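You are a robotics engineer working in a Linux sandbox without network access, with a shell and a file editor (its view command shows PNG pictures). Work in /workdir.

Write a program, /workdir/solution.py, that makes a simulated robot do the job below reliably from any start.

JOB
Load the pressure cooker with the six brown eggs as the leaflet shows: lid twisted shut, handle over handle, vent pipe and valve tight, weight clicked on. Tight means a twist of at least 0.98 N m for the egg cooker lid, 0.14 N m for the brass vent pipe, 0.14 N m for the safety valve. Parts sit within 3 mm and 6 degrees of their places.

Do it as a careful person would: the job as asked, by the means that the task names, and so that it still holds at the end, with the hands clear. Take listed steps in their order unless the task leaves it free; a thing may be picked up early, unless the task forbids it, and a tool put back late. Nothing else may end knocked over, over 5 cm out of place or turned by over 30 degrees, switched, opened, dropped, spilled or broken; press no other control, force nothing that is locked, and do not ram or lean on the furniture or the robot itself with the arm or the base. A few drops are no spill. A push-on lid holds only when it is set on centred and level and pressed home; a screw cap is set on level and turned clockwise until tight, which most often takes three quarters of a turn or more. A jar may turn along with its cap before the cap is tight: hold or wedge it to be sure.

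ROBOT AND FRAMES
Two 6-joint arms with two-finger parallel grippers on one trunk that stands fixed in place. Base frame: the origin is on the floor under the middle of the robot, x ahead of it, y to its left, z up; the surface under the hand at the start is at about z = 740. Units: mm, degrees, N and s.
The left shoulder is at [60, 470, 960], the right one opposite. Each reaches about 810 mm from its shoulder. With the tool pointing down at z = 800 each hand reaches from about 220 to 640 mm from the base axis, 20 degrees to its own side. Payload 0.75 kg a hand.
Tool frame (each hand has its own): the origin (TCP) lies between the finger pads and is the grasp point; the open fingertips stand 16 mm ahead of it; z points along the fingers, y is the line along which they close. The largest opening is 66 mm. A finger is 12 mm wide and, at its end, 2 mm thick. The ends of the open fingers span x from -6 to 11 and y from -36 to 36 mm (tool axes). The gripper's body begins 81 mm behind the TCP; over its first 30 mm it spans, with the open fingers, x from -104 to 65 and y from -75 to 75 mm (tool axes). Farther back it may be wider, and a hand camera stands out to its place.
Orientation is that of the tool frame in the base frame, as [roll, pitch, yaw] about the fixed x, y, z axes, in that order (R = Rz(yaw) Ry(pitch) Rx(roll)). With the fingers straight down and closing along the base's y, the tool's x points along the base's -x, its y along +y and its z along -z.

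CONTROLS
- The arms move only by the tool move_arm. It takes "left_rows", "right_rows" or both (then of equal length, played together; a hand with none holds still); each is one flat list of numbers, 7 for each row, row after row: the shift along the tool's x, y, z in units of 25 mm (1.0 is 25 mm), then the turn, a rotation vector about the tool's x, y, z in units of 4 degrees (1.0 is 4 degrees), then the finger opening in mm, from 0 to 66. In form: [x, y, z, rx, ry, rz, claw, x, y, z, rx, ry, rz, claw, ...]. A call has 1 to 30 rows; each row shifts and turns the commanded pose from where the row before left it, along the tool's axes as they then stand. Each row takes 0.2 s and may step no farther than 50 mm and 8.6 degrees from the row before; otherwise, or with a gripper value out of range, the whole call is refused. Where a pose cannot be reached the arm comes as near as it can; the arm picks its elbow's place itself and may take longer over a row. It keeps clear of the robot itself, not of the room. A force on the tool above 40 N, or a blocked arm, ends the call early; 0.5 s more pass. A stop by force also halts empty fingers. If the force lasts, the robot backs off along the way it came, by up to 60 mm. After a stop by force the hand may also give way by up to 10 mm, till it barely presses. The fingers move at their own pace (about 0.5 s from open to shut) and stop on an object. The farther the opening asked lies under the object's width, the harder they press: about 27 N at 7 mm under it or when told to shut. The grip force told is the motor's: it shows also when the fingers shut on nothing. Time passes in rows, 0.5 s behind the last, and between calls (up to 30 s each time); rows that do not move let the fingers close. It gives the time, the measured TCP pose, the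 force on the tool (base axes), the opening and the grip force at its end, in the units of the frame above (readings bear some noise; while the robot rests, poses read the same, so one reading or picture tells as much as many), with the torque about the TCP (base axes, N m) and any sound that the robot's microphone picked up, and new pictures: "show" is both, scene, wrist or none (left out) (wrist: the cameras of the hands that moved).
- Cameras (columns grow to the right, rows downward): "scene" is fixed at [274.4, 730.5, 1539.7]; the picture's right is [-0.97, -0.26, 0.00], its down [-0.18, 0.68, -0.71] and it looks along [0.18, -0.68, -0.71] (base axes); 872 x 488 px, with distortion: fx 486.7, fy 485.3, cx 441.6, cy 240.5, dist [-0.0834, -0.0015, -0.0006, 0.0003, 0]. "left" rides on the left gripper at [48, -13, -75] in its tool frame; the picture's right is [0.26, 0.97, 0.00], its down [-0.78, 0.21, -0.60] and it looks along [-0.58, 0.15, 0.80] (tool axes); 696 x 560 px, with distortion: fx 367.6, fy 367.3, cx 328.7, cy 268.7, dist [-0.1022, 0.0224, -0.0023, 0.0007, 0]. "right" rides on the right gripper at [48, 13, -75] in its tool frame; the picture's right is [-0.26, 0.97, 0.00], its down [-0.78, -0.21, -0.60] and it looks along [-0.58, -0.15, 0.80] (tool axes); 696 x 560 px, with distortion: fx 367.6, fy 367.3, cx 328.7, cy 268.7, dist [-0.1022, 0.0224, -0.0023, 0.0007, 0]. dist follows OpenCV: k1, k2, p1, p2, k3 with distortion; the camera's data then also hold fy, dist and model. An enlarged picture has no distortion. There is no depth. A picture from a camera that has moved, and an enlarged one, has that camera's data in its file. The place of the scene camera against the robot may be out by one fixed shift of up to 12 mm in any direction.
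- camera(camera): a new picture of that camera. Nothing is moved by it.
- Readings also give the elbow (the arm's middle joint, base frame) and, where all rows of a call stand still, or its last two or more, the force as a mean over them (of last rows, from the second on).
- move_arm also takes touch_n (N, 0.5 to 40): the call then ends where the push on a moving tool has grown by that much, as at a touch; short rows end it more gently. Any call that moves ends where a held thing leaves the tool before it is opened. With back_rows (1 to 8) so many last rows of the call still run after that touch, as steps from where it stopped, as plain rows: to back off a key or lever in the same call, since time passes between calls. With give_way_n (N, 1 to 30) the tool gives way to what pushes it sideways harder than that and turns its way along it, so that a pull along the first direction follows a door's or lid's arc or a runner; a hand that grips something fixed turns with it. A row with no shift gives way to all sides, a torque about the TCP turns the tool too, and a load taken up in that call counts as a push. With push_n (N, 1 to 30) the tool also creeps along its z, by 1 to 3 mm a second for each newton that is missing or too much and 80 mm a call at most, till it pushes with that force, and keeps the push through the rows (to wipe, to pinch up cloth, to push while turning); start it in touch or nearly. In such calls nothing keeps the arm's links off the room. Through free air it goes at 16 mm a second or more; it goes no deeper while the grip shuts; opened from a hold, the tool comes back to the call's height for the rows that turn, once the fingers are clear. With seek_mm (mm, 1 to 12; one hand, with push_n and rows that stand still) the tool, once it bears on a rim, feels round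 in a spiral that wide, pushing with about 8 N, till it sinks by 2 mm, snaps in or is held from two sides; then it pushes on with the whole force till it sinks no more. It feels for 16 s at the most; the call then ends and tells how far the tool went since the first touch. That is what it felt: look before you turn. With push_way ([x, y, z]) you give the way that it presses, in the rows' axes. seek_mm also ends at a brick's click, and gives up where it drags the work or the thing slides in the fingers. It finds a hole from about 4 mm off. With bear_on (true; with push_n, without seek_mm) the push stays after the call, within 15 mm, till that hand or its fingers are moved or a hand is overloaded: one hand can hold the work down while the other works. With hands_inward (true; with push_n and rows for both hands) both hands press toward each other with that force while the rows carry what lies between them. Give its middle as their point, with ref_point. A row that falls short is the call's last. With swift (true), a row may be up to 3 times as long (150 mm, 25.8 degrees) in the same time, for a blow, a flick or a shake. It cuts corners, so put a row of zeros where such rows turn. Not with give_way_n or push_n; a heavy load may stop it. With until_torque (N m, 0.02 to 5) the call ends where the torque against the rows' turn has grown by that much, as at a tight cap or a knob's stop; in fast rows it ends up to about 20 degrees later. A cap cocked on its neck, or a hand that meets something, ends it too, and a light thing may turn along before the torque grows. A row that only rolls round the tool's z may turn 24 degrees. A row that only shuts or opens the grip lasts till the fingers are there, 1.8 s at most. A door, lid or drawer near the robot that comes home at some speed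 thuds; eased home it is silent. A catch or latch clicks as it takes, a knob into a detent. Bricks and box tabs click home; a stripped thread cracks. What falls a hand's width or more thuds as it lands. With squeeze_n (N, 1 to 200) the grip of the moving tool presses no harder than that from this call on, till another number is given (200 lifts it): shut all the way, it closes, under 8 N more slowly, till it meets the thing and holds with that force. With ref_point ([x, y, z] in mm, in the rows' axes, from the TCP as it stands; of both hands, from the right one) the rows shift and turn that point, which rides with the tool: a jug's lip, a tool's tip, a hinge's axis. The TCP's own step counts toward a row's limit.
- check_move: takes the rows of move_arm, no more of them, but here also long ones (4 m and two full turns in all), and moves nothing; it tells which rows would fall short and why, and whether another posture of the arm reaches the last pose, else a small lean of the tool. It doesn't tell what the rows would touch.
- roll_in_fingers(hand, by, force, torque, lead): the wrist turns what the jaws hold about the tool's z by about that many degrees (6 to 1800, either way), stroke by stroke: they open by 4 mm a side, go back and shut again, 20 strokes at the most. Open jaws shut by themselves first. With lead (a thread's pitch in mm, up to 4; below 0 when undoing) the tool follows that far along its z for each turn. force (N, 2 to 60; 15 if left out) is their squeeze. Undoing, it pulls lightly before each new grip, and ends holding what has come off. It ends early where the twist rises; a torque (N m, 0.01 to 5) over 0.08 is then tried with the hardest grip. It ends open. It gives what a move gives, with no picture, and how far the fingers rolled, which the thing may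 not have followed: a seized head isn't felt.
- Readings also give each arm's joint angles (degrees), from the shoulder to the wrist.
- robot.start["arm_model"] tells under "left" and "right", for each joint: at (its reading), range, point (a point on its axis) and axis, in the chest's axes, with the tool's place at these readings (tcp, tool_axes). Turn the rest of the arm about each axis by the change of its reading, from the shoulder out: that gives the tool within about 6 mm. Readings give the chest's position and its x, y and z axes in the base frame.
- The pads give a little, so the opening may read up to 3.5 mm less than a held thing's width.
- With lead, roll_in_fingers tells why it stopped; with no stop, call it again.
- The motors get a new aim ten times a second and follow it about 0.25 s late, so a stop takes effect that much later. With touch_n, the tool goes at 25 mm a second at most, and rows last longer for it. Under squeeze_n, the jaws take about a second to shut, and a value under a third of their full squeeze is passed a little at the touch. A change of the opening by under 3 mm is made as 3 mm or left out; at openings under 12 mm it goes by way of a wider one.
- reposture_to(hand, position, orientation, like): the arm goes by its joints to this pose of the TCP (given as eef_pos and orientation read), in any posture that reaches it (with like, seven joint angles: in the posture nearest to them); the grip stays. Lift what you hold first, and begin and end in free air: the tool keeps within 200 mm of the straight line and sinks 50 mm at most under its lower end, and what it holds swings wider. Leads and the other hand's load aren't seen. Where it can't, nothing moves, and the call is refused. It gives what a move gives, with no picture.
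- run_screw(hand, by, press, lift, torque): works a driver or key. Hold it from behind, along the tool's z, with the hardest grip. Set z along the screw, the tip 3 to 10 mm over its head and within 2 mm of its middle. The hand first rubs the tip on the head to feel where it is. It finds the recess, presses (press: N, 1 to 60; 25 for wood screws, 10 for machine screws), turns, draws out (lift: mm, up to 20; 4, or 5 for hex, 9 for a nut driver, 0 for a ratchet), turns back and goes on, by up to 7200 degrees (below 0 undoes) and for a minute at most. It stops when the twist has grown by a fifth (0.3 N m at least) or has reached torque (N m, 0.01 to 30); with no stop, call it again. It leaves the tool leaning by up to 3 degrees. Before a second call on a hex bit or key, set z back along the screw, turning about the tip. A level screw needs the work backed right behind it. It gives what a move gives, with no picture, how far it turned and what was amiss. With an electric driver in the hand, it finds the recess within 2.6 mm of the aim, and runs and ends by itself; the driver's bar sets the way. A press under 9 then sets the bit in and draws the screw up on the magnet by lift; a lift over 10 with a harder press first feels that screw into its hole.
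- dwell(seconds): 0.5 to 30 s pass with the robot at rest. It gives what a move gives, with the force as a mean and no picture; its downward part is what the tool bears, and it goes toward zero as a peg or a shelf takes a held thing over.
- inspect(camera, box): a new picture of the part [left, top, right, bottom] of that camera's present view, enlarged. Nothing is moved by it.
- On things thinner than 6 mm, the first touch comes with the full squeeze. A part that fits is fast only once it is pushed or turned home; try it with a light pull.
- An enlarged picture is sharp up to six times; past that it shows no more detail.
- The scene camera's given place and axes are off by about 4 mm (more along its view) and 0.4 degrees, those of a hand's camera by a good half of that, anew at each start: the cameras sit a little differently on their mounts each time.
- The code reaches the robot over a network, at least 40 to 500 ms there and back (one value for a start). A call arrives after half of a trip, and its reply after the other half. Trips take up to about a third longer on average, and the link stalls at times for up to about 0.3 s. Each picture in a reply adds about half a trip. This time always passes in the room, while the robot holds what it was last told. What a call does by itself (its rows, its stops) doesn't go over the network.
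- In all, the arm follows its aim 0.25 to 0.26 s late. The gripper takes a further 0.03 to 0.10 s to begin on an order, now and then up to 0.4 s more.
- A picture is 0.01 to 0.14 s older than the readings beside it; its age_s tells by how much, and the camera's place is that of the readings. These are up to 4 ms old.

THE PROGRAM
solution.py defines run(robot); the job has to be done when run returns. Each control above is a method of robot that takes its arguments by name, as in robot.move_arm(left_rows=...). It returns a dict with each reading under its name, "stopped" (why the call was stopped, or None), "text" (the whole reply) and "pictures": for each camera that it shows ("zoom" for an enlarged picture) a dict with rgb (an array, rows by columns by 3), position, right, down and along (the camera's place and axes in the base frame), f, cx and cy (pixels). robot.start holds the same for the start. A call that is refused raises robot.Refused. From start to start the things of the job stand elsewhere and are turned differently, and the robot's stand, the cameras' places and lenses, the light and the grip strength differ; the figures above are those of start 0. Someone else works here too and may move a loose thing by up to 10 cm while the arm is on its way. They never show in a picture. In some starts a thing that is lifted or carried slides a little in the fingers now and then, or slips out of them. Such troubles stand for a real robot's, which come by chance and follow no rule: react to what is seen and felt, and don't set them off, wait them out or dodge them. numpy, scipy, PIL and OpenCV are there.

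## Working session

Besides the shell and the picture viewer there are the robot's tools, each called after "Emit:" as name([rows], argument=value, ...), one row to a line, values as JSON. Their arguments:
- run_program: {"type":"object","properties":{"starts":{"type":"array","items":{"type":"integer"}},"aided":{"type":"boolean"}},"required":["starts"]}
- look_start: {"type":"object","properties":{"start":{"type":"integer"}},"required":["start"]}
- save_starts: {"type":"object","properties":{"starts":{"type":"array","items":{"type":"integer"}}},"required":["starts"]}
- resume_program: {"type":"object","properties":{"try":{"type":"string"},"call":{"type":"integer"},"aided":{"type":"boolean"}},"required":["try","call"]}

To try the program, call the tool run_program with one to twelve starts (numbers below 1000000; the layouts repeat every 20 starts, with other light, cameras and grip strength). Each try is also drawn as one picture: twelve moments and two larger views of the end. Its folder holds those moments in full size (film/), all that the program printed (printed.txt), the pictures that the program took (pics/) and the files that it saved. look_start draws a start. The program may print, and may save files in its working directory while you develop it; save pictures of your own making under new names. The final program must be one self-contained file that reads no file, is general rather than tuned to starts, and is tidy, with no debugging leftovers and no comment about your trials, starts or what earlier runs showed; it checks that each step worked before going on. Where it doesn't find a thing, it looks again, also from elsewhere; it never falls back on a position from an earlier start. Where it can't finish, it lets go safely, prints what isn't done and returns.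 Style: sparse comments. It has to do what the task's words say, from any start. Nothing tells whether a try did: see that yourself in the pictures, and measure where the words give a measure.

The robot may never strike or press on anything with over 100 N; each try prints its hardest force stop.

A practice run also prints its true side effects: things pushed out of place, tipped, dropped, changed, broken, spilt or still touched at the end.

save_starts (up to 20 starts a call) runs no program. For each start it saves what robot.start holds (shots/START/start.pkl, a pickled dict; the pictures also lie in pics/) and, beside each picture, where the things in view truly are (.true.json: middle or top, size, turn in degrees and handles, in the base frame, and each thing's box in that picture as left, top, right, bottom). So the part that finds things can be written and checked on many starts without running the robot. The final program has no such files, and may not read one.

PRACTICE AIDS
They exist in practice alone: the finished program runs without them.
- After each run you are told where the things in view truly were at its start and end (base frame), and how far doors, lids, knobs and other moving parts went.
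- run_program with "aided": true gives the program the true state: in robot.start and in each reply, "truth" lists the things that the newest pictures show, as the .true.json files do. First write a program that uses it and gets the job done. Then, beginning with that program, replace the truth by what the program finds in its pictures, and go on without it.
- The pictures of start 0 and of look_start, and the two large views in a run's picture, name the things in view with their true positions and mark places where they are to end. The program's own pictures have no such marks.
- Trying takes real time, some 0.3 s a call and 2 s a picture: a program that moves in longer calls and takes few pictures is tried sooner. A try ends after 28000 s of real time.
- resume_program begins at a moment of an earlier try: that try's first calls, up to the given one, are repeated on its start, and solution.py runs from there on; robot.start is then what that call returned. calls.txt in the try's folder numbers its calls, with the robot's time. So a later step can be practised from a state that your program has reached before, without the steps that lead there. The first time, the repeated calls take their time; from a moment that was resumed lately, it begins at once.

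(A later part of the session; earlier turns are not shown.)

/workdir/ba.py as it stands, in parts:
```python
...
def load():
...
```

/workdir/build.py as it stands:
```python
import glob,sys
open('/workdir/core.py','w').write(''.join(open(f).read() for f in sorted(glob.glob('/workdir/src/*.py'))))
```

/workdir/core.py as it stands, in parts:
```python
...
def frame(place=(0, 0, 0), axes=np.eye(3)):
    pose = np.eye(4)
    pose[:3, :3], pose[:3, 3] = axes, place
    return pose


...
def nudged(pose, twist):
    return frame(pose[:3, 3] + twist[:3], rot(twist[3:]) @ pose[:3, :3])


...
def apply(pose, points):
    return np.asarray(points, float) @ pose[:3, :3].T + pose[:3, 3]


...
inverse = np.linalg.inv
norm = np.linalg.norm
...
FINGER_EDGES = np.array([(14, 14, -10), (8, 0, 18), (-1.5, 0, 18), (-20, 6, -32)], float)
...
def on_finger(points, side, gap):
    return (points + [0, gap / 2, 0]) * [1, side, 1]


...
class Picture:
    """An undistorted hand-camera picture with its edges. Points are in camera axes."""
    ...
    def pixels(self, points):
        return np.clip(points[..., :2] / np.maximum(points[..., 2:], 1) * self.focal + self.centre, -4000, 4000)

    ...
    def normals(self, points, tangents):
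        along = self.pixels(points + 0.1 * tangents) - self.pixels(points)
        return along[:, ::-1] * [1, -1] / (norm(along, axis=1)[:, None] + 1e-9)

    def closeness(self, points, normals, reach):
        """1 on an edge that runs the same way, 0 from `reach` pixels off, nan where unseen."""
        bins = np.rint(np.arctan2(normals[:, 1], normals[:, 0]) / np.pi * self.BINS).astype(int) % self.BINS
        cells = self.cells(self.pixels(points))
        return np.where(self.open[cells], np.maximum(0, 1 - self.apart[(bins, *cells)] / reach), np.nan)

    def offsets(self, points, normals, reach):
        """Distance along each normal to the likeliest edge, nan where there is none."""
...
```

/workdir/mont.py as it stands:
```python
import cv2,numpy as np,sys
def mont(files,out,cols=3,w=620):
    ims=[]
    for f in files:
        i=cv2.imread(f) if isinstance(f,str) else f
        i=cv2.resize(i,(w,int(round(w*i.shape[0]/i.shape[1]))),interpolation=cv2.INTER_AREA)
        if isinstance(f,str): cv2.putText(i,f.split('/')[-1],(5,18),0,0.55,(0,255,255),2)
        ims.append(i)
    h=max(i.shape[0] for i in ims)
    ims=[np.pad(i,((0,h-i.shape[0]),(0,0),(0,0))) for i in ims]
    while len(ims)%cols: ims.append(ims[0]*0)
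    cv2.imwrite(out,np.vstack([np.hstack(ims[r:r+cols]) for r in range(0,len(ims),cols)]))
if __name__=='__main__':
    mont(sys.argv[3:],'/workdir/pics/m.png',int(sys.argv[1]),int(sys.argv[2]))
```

View /workdir/pics/m.png

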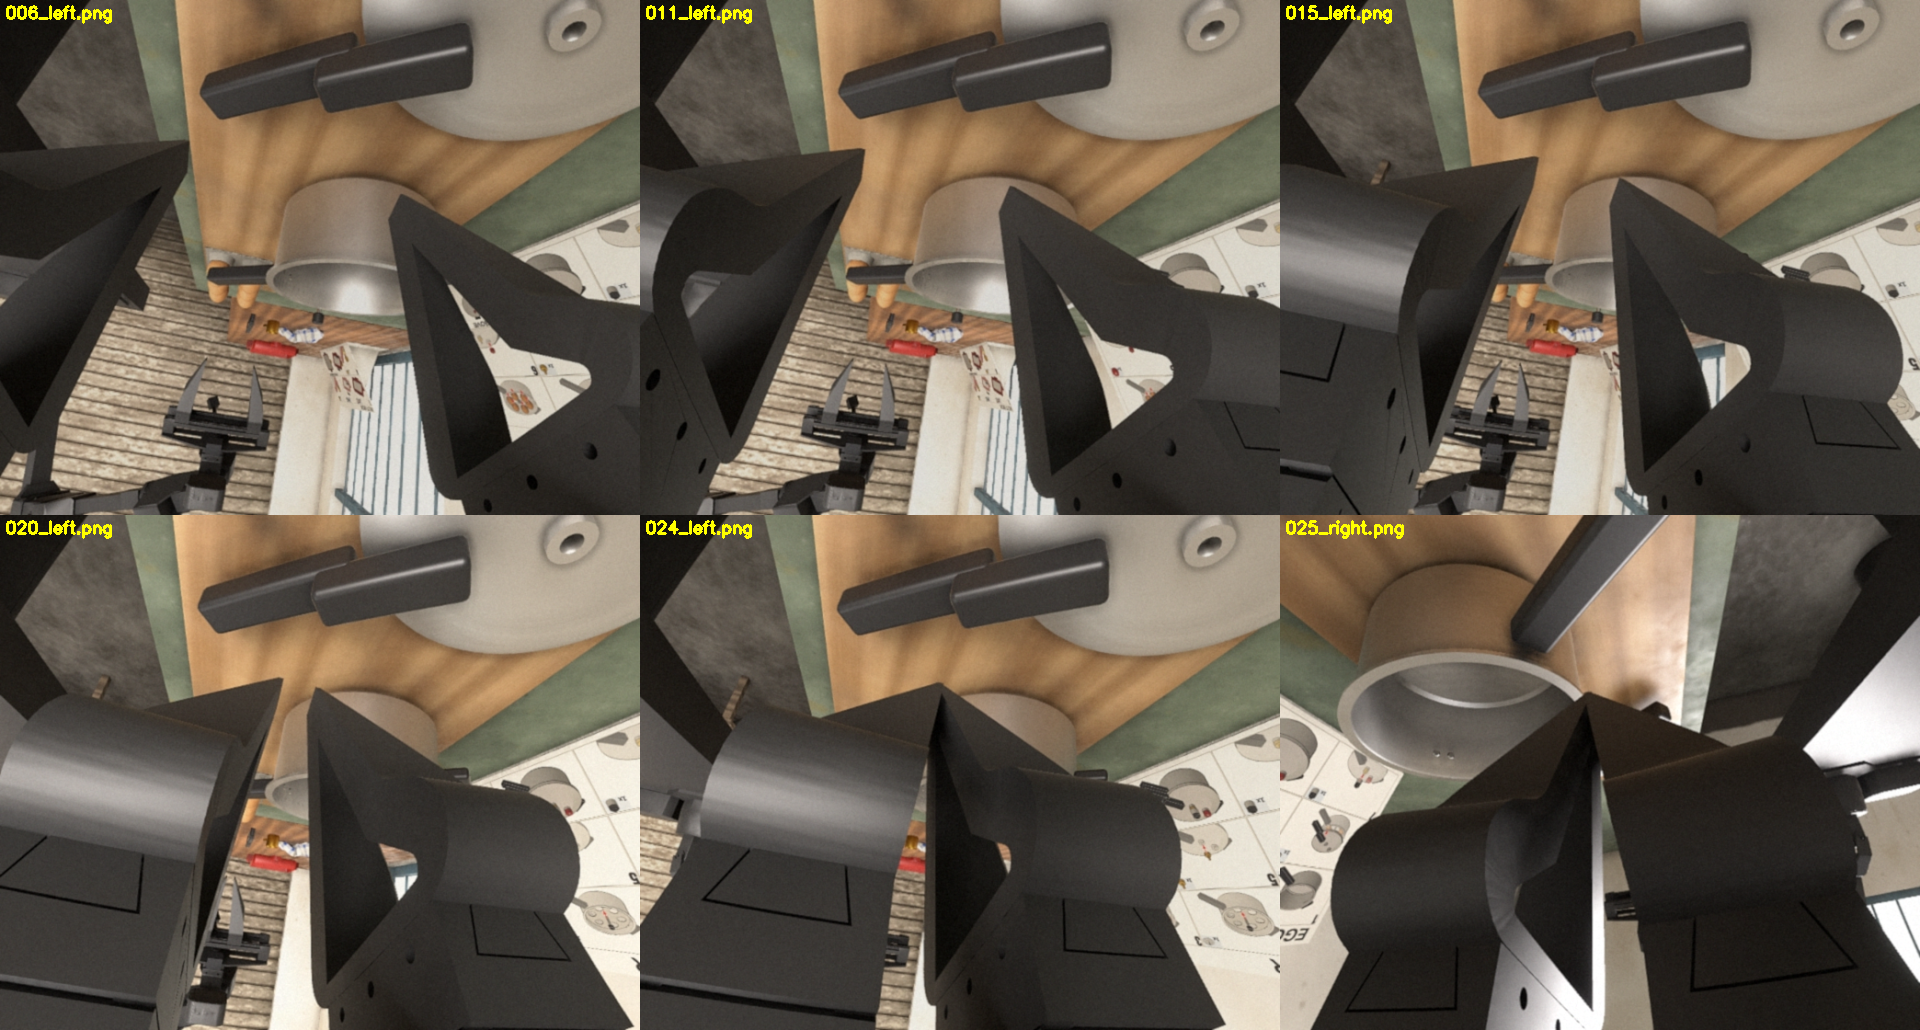

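```bash
cd /workdir && python3 build.py && cat > fing.py <<'EOF'
import pickle, time, numpy as np, cv2
from core import *
from mont import mont
from scipy.optimize import least_squares
def seat_of(st,side):
    cam=st['pictures'][side]
    view=Rotation.from_matrix(np.array([cam['right'],cam['down'],cam['along']]).T).as_matrix()
    rd=frame(st[side+'_eef_pos'],Rotation.from_euler('xyz',st[side+'_orientation'],degrees=True).as_matrix())
    return inverse(rd)@frame(cam['position'],view)
S=[]
for n in range(20):
    st=pickle.load(open(f'shots/{n}/start.pkl','rb'))
    for side in('left','right'):
        m=seat_of(st,side); S.append((n,side,m,st[side+'_finger_gap'],st['pictures'][side]))
        print(n,side,m[:3,3].round(1),m[:3,2].round(3),st[side+'_finger_gap'],st['pictures'][side]['rgb'].shape,st['pictures'][side]['f'])
ims=[]
for n,side,m,gap,d in S[:12]:
    t=time.time();p=Picture(d,[]);print(time.time()-t)
    im=p.rgb[:,:,::-1].copy()
    for s in(1,-1):
        px=p.pixels(apply(inverse(m),on_finger(FINGER_EDGES,s,gap)))
        cv2.polylines(im,[px.astype(np.int32)],False,(0,0,255),1)
    ims.append(im)
mont(ims,'pics/m.png',4,500)
EOF
python3 fing.py
```

```text
0 left [ 47.2 -12.  -75.3] [-0.576  0.152  0.803] 66.1 (560, 696, 3) 367.6
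0 right [ 48.7  12.6 -74.4] [-0.577 -0.154  0.802] 66.1 (560, 696, 3) 367.6
1 left [ 47.  -12.7 -75.1] [-0.577  0.15   0.803] 66.0 (560, 696, 3) 367.6
1 right [ 47.8  13.3 -74.2] [-0.576 -0.154  0.802] 66.0 (560, 696, 3) 367.6
2 left [ 48.2 -12.3 -75.3] [-0.577  0.153  0.802] 66.1 (560, 696, 3) 367.6
2 right [ 47.4  11.6 -74.3] [-0.577 -0.153  0.802] 66.1 (560, 696, 3) 367.6
3 left [ 46.5 -12.5 -75.2] [-0.577  0.153  0.802] 66.1 (560, 696, 3) 367.6
3 right [ 48.5  13.7 -74. ] [-0.578 -0.153  0.802] 66.1 (560, 696, 3) 367.6
4 left [ 48.2 -13.3 -75.2] [-0.577  0.154  0.802] 66.1 (560, 696, 3) 367.6
4 right [ 46.6  12.5 -74.7] [-0.577 -0.151  0.803] 66.1 (560, 696, 3) 367.6
5 left [ 48.5 -12.2 -75.2] [-0.577  0.152  0.802] 66.0 (560, 696, 3) 367.6
5 right [ 47.3  11.8 -74. ] [-0.576 -0.152  0.803] 66.0 (560, 696, 3) 367.6
6 left [ 46.7 -12.7 -75.3] [-0.577  0.151  0.803] 66.0 (560, 696, 3) 367.6
6 right [ 48.6  13.7 -74.3] [-0.577 -0.153  0.803] 66.0 (560, 696, 3) 367.6
7 left [ 47.7 -11.6 -75.2] [-0.575  0.153  0.804] 66.0 (560, 696, 3) 367.6
7 right [ 48.1  11.8 -74.1] [-0.576 -0.153  0.803] 66.0 (560, 696, 3) 367.6
8 left [ 48.6 -12.1 -75.4] [-0.577  0.153  0.803] 66.1 (560, 696, 3) 367.6
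8 right [ 47.6  11.5 -74.4] [-0.577 -0.155  0.802] 66.1 (560, 696, 3) 367.6
9 left [ 47.7 -11.5 -75. ] [-0.576  0.151  0.803] 66.0 (560, 696, 3) 367.6
9 right [ 48.5  12.1 -74.3] [-0.576 -0.154  0.803] 66.0 (560, 696, 3) 367.6
10 left [ 48.4 -13.3 -75.4] [-0.576  0.153  0.803] 65.9 (560, 696, 3) 367.6
10 right [ 46.9  12.4 -74.3] [-0.576 -0.154  0.803] 65.9 (560, 696, 3) 367.6
11 left [ 47.7 -11.6 -75.2] [-0.577  0.151  0.803] 66.1 (560, 696, 3) 367.6
11 right [ 48.5  11.7 -74.1] [-0.576 -0.154  0.803] 66.1 (560, 696, 3) 367.6
12 left [ 47.6 -13.5 -75.2] [-0.578  0.151  0.802] 65.9 (560, 696, 3) 367.6
12 right [ 46.5  13.1 -74.3] [-0.579 -0.154  0.801] 65.9 (560, 696, 3) 367.6
13 left [ 47.3 -13.7 -75.1] [-0.577  0.151  0.803] 66.0 (560, 696, 3) 367.6
13 right [ 47.1  13.7 -74. ] [-0.576 -0.154  0.803] 66.0 (560, 696, 3) 367.6
14 left [ 47.1 -13.1 -75.2] [-0.576  0.15   0.803] 66.0 (560, 696, 3) 367.6
14 right [ 47.9  13.4 -74. ] [-0.575 -0.155  0.803] 66.0 (560, 696, 3) 367.6
15 left [ 48.5 -12.1 -75.4] [-0.577  0.153  0.803] 65.9 (560, 696, 3) 367.6
15 right [ 47.8  11.7 -74.4] [-0.577 -0.153  0.802] 65.9 (560, 696, 3) 367.6
16 left [ 46.8 -12.1 -75. ] [-0.576  0.152  0.803] 66.0 (560, 696, 3) 367.6
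16 right [ 48.6  13.5 -74. ] [-0.576 -0.154  0.803] 66.0 (560, 696, 3) 367.6
17 left [ 48.3 -11.4 -75.2] [-0.577  0.152  0.802] 65.9 (560, 696, 3) 367.6
17 right [ 47.9  11.2 -74.2] [-0.579 -0.152  0.801] 65.9 (560, 696, 3) 367.6
18 left [ 46.9 -12.2 -75.4] [-0.576  0.152  0.803] 66.1 (560, 696, 3) 367.6
18 right [ 48.7  12.9 -74. ] [-0.576 -0.154  0.803] 66.1 (560, 696, 3) 367.6
19 left [ 48.1 -13.5 -75.3] [-0.576  0.153  0.803] 66.0 (560, 696, 3) 367.6
19 right [ 47.   12.9 -74.7] [-0.576 -0.152  0.803] 66.0 (560, 696, 3) 367.6
0.21877288818359375
0.1732807159423828
0.1543281078338623
0.13560247421264648
0.14686131477355957
0.13705110549926758
0.13868141174316406
0.13823246955871582
0.13914990425109863
0.13624000549316406
0.14030909538269043
0.13753890991210938
```

View /workdir/pics/m.png

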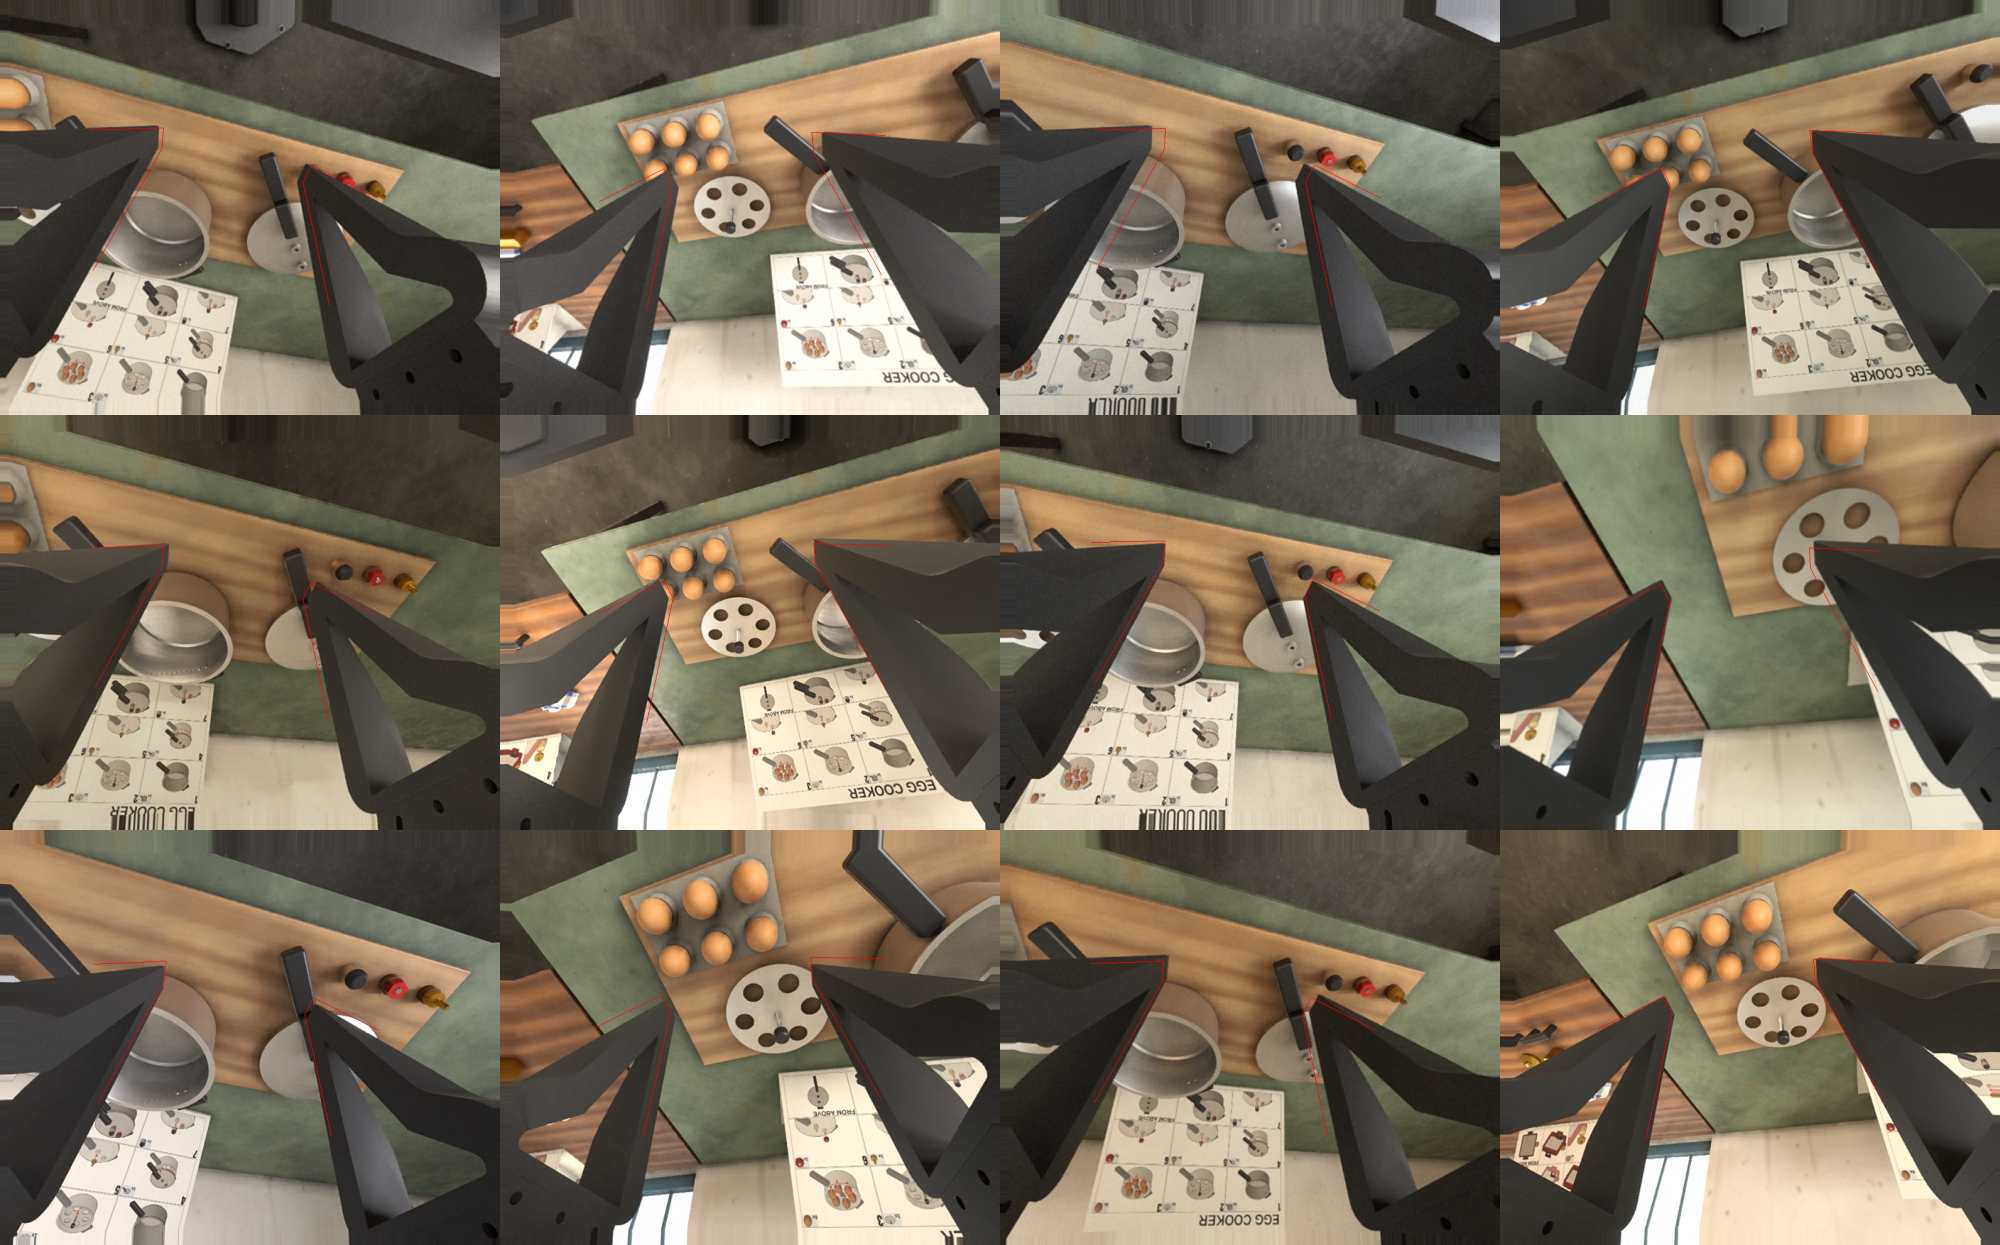

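```bash
cd /workdir && cat > fing.py <<'EOF'
import pickle, time, numpy as np, cv2
from core import *
from mont import mont
from scipy.optimize import least_squares
def seat_of(st,side):
    cam=st['pictures'][side]
    view=Rotation.from_matrix(np.array([cam['right'],cam['down'],cam['along']]).T).as_matrix()
    rd=frame(st[side+'_eef_pos'],Rotation.from_euler('xyz',st[side+'_orientation'],degrees=True).as_matrix())
    return inverse(rd)@frame(cam['position'],view)
S=[];M=[]
for n in range(20):
    st=pickle.load(open(f'shots/{n}/start.pkl','rb'))
    for side in('left','right'):
        S.append((len(M),66.0,st['pictures'][side])); M.append(seat_of(st,side))
L=pickle.load(open('runs/008_start0/log.pkl','rb')); gaps={}
for tag,side,_,_,r in L:
    if tag=='grip': gaps[side]=r[side+'_finger_gap']
    if tag in('gap66','gap45','gap25'):
        print(tag,side,gaps[side]); 
        for k in range(1): S.append((int(side=='right'),gaps[side],r['pictures'][side]))
P=[]
for k,g,d in S:
    p=Picture(d,[]); P.append(p)
F=np.array([(14, 14, -10), (8, 1, 17), (8,0,17), (-1.5, 0, 17), (-20, 6, -32)], float)
def pts(F,gap):
    a=[];t=[]
    for s in(1,-1):
        f=on_finger(F,s,gap)
        for i,n in((0,14),(2,6),(3,20)):
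            u=np.linspace(.1,.9,n)[:,None]; a.append(f[i]*(1-u)+f[i+1]*u); t.append(np.tile((f[i+1]-f[i])/norm(f[i+1]-f[i]),(n,1)))
    return np.vstack(a),np.vstack(t)
E=np.zeros((len(M),6))
g=np.arange(-7,7.1,.7); sh=np.stack(np.meshgrid(g,g,g),-1).reshape(-1,3)
for (k,gap,d),p in zip(S[:40],P):
    a,t=pts(F,gap); v=inverse(M[k]); seen=apply(v,a); nr=p.normals(seen,t@v[:3,:3].T)
    c=np.nanmean(p.closeness(seen-(sh@v[:3,:3].T)[:,None],nr,4),1); E[k,:3]=sh[c.argmax()]; print(k,E[k,:3].round(1),c.max().round(2))
F0=F.copy()
for reach in(6,5,4,3,3,2):
    obs=[]
    for (k,gap,d),p in zip(S,P):
        a,t=pts(F,gap); v=inverse(nudged(M[k],E[k])); seen=apply(v,a); nr=p.normals(seen,t@v[:3,:3].T)
        o=p.offsets(seen,nr,reach); ok=np.isfinite(o); obs.append((ok,nr[ok],(nr*p.pixels(seen)).sum(1)[ok]+o[ok]))
    def res(x):
        F=x[:15].reshape(5,3); E=x[15:].reshape(-1,6); out=[((F-F0)/4).ravel(),(E/[1.5,1.5,1.5,.2,.2,.2]).ravel(),(F[1,[0,2]]-F[2,[0,2]])/.5]
        for (k,gap,d),p,(ok,nr,tg) in zip(S,P,obs):
            r=((nr*p.pixels(apply(inverse(nudged(M[k],E[k])),pts(F,gap)[0][ok]))).sum(1)-tg)/.7
            out.append(np.sign(r)*np.sqrt(np.log1p(r*r)))
        return np.concatenate(out)
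    from scipy.sparse import lil_matrix
    x=np.r_[F.ravel(),E.ravel()]; n=len(res(x)); sp=lil_matrix((n,len(x)),dtype=int); 
    for i in range(len(x)): sp[i,i]=1
    i=len(x); sp[i:i+2,:15]=1; i+=2
    for (k,_,_),(ok,_,_) in zip(S,obs): sp[i:i+ok.sum(),:15]=1; sp[i:i+ok.sum(),15+6*k:21+6*k]=1; i+=ok.sum()
    r=least_squares(res,x,jac_sparsity=sp,max_nfev=25,x_scale='jac'); F=r.x[:15].reshape(5,3); E=r.x[15:].reshape(-1,6)
    print(reach,r.cost,np.median(np.abs(r.fun[len(x):]))*.7,F.round(2).tolist())
print(E.round(1)); print('std',E.std(0).round(2),'mean L',E[::2].mean(0).round(2),'R',E[1::2].mean(0).round(2))
pickle.dump((F,E,M),open('fing.pkl','wb'))
ims=[]
for i in (0,3,5,8,40,42,44,45):
    (k,gap,d),p=S[i],P[i]
    im=cv2.resize(p.rgb[:,:,::-1],None,fx=2,fy=2,interpolation=cv2.INTER_CUBIC)
    for q in p.pixels(apply(inverse(nudged(M[k],E[k])),pts(F,gap)[0])): cv2.circle(im,tuple(np.rint((q*2+.5)*4).astype(int)),6,(0,0,255),-1,cv2.LINE_AA,2)
    ims.append(im[300:1100,250:1350])
mont(ims,'pics/m.png',3,660)
EOF
python3 fing.py
```

```text
gap66 left 66.1
gap66 right 66.1
gap45 left 44.8
gap45 right 44.8
gap25 left 25.1
gap25 right 25.1
0 [ 1.4  2.1 -4.2] 0.8
1 [ 0.7 -2.8  0. ] 0.77
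2 [ 0.7  4.9 -1.4] 0.78
3 [0. 0. 0.] 0.77
4 [-0.7 -2.1 -1.4] 0.7
5 [-2.1  0.7  0.7] 0.76
6 [ 2.1  0.  -2.1] 0.79
7 [-1.4 -1.4 -1.4] 0.72
8 [2.1 0.  1.4] 0.72
9 [ 4.2  0.  -2.8] 0.73
10 [-2.1 -2.1 -1.4] 0.8
11 [ 0.7 -0.7 -1.4] 0.73
12 [ 2.1 -3.5 -3.5] 0.79
13 [-1.4 -1.4 -3.5] 0.71
14 [ 1.4 -1.4  1.4] 0.78
15 [ 2.1  0.7 -2.8] 0.73
16 [-3.5  0.   3.5] 0.71
17 [ 3.5  4.2 -4.9] 0.75
18 [-0.7 -1.4 -1.4] 0.77
19 [-2.8  0.7  1.4] 0.77
20 [ 0.   2.8 -0.7] 0.75
21 [ 2.8  0.  -3.5] 0.74
22 [ 0.  -2.8  2.8] 0.72
23 [-2.1  0.7 -1.4] 0.76
24 [ 2.1  0.  -2.1] 0.68
25 [ 1.4 -0.7  4.2] 0.74
26 [2.1 0.  2.1] 0.74
27 [-0.7 -2.1 -0.7] 0.76
28 [0.  2.1 0.7] 0.7
29 [-2.1 -1.4 -2.1] 0.73
30 [ 2.8 -0.7 -5.6] 0.78
31 [ 2.1  1.4 -3.5] 0.78
32 [ 0.  -1.4  1.4] 0.78
33 [ 1.4  2.1 -0.7] 0.81
34 [-0.7 -1.4  0. ] 0.76
35 [ 1.4  0.  -3.5] 0.72
36 [ 3.5  0.7 -1.4] 0.79
37 [-2.1  0.   1.4] 0.7
38 [ 4.2 -1.4 -1.4] 0.79
39 [ 0.7  1.4 -1.4] 0.73
6 407.4295718416962 0.11062563313921964 [[14.32, 15.4, -13.56], [7.87, 2.09, 17.64], [7.87, 0.26, 17.68], [-1.75, 0.02, 17.11], [-21.01, 5.36, -37.0]]
5 326.4632893744853 0.11120226245273795 [[13.52, 13.71, -10.16], [7.89, 1.94, 17.61], [7.89, 0.24, 17.6], [-1.73, 0.01, 17.06], [-19.56, 4.83, -33.38]]
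4 306.8646241060456 0.1034315996848599 [[13.66, 13.88, -10.69], [7.9, 1.89, 17.6], [7.9, 0.25, 17.61], [-1.73, 0.01, 17.06], [-19.05, 4.7, -32.03]]
3 308.6301091128914 0.10602416248061171 [[13.54, 13.65, -10.13], [7.89, 1.96, 17.58], [7.89, 0.24, 17.58], [-1.74, 0.01, 17.06], [-19.25, 4.76, -32.54]]
3 299.27647132073497 0.10189290380213142 [[13.58, 13.7, -10.31], [7.9, 1.88, 17.6], [7.9, 0.25, 17.61], [-1.74, 0.01, 17.06], [-19.15, 4.73, -32.29]]
2 287.2756489205959 0.10433860881151431 [[13.56, 13.74, -10.28], [7.9, 1.91, 17.57], [7.91, 0.24, 17.57], [-1.74, 0.01, 17.06], [-19.23, 4.75, -32.52]]
[[ 0.4  2.2 -3.  -0.   0.2 -0.2]
 [ 0.2 -3.1  1.1 -0.   0.1  0. ]
 [ 0.3  4.6 -0.1 -0.3 -0.  -0.1]
 [-0.3 -0.2  0.6 -0.1  0.   0. ]
 [-1.  -1.9 -0.8  0.  -0.   0.1]
 [-2.9  0.7  1.8 -0.1  0.   0.3]
 [ 1.6 -0.  -1.9  0.1 -0.  -0.1]
 [-2.4 -2.  -0.4 -0.1  0.   0. ]
 [ 1.4 -0.2  2.7  0.1 -0.1 -0.3]
 [ 3.9  0.2 -2.7  0.1  0.  -0. ]
 [-3.  -1.9  0.1  0.1  0.1 -0.2]
 [ 0.1 -0.3 -0.7  0.2 -0.   0.1]
 [ 1.2 -3.2 -2.   0.   0.1 -0. ]
 [-1.5 -1.8 -2.3  0.1 -0.1 -0.1]
 [ 1.1 -1.2  2.  -0.1 -0.1  0. ]
 [ 2.   0.9 -1.9 -0.  -0.2  0. ]
 [-4.2  0.   5.2 -0.  -0.1 -0. ]
 [ 2.5  3.8 -3.2 -0.   0.1 -0.1]
 [-0.9 -1.2 -0.6  0.1 -0.1 -0. ]
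 [-3.2  0.3  2.  -0.2 -0.1  0. ]
 [-0.7  2.7  0.9 -0.1 -0.2 -0.2]
 [ 2.5  0.6 -3.2  0.2  0.   0.1]
 [-0.5 -3.2  3.1  0.1  0.1 -0.3]
 [-2.4  0.6 -0.5 -0.  -0.  -0. ]
 [ 1.   0.1 -1.  -0.1  0.2 -0. ]
 [ 0.6 -0.4  4.4  0.   0.1  0.2]
 [ 1.7  0.2  2.6  0.1  0.  -0.2]
 [-1.5 -2.  -0.3  0.1 -0.1  0.1]
 [-0.4  1.5  1.3 -0.  -0.1 -0.3]
 [-2.3 -1.7 -0.8 -0.  -0.2 -0. ]
 [ 2.  -0.7 -3.6 -0.   0.  -0.2]
 [ 1.2  1.1 -1.7 -0.1  0.1  0. ]
 [-0.6 -1.4  2.1 -0.1 -0.1  0. ]
 [ 0.8  1.5  0.2 -0.2  0.1 -0. ]
 [-1.3 -1.   1.4 -0.1  0.1 -0. ]
 [ 0.9  0.3 -3.5 -0.1  0.1  0.2]
 [ 2.8  0.4 -0.5 -0.1  0.  -0.1]
 [-3.  -0.6  3.2 -0.1  0.1  0.1]
 [ 3.6 -0.9 -0.3  0.2  0.1 -0. ]
 [ 0.2  1.3  0.   0.3 -0.1  0. ]]
std [1.95 1.7  2.17 0.13 0.09 0.13] mean L [ 0.23 -0.25  0.39 -0.01 -0.01 -0.1 ] R [-0.22 -0.02 -0.39 -0.01  0.01  0.04]
```

View /workdir/pics/m.png

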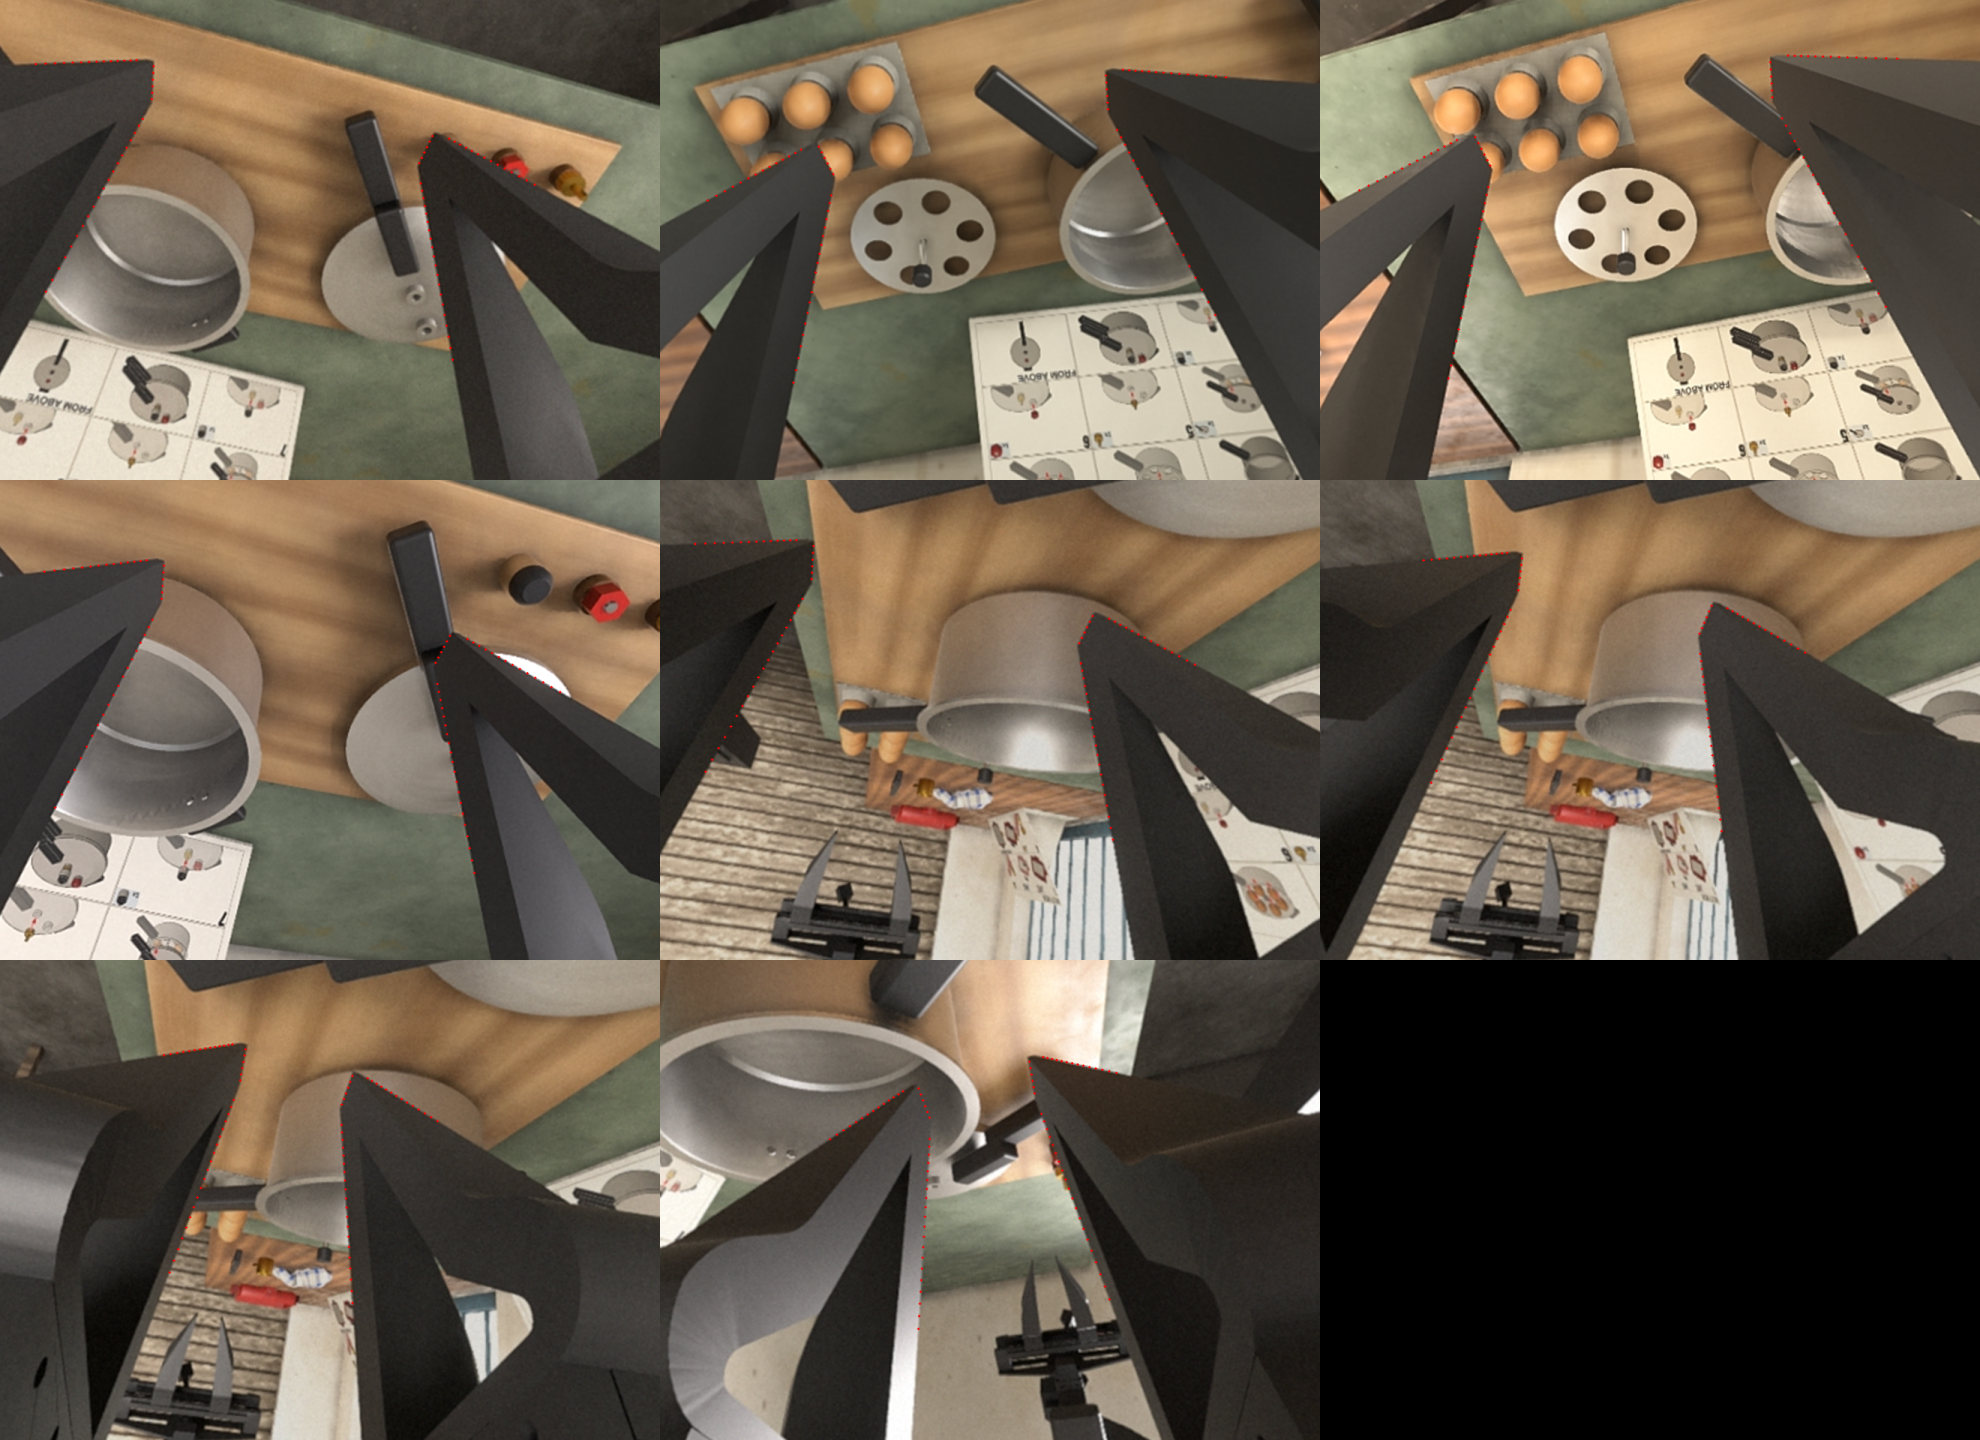

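```bash
cd /workdir && cat > fm.py <<'EOF'
import pickle, numpy as np, cv2
from core import *
from mont import mont
F,E,M=pickle.load(open('fing.pkl','rb'))
B=[np.array([(7.9, 0, 17.6), (7.9,1.9,17.6), (-1.7, 0, 17.1), (-28, 7, -57), (-20, 70, -60), (24, 6, -45), (14.5, 16, -15)], float),
   np.array([(x, y, z) for x, z in ((16, -22),(20.5, -26), (23, -34), (24, -45), (-20, -55), (0, -22)) for y in (7, 42)], float),
   np.array([(x, y, z) for x, z in ((14,-40),(-28, -57),(10,-70)) for y in (7, 75)], float)]
L=pickle.load(open('runs/008_start0/log.pkl','rb')); gaps={}; ims=[]
for tag,side,_,_,r in L:
    if tag=='grip': gaps[side]=r[side+'_finger_gap']
    if tag.startswith('gap') and tag!='gap0':
        k=int(side=='right'); v=inverse(nudged(M[k],E[k])); gap=gaps[side]
        bl=[apply(v,on_finger(b,s,gap)) for b in B for s in(1,-1)]
        p=Picture(r['pictures'][side],bl); im=p.rgb[:,:,::-1].copy()
        im=np.clip(im*1.4,0,255).astype(np.uint8)
        c,_=cv2.findContours(p.open.astype(np.uint8),cv2.RETR_LIST,cv2.CHAIN_APPROX_NONE); cv2.drawContours(im,c,-1,(0,0,255),1); ims.append(im)
mont(ims,'pics/m.png',4,500)
EOF
python3 fm.py
```

```text
(no output)
```

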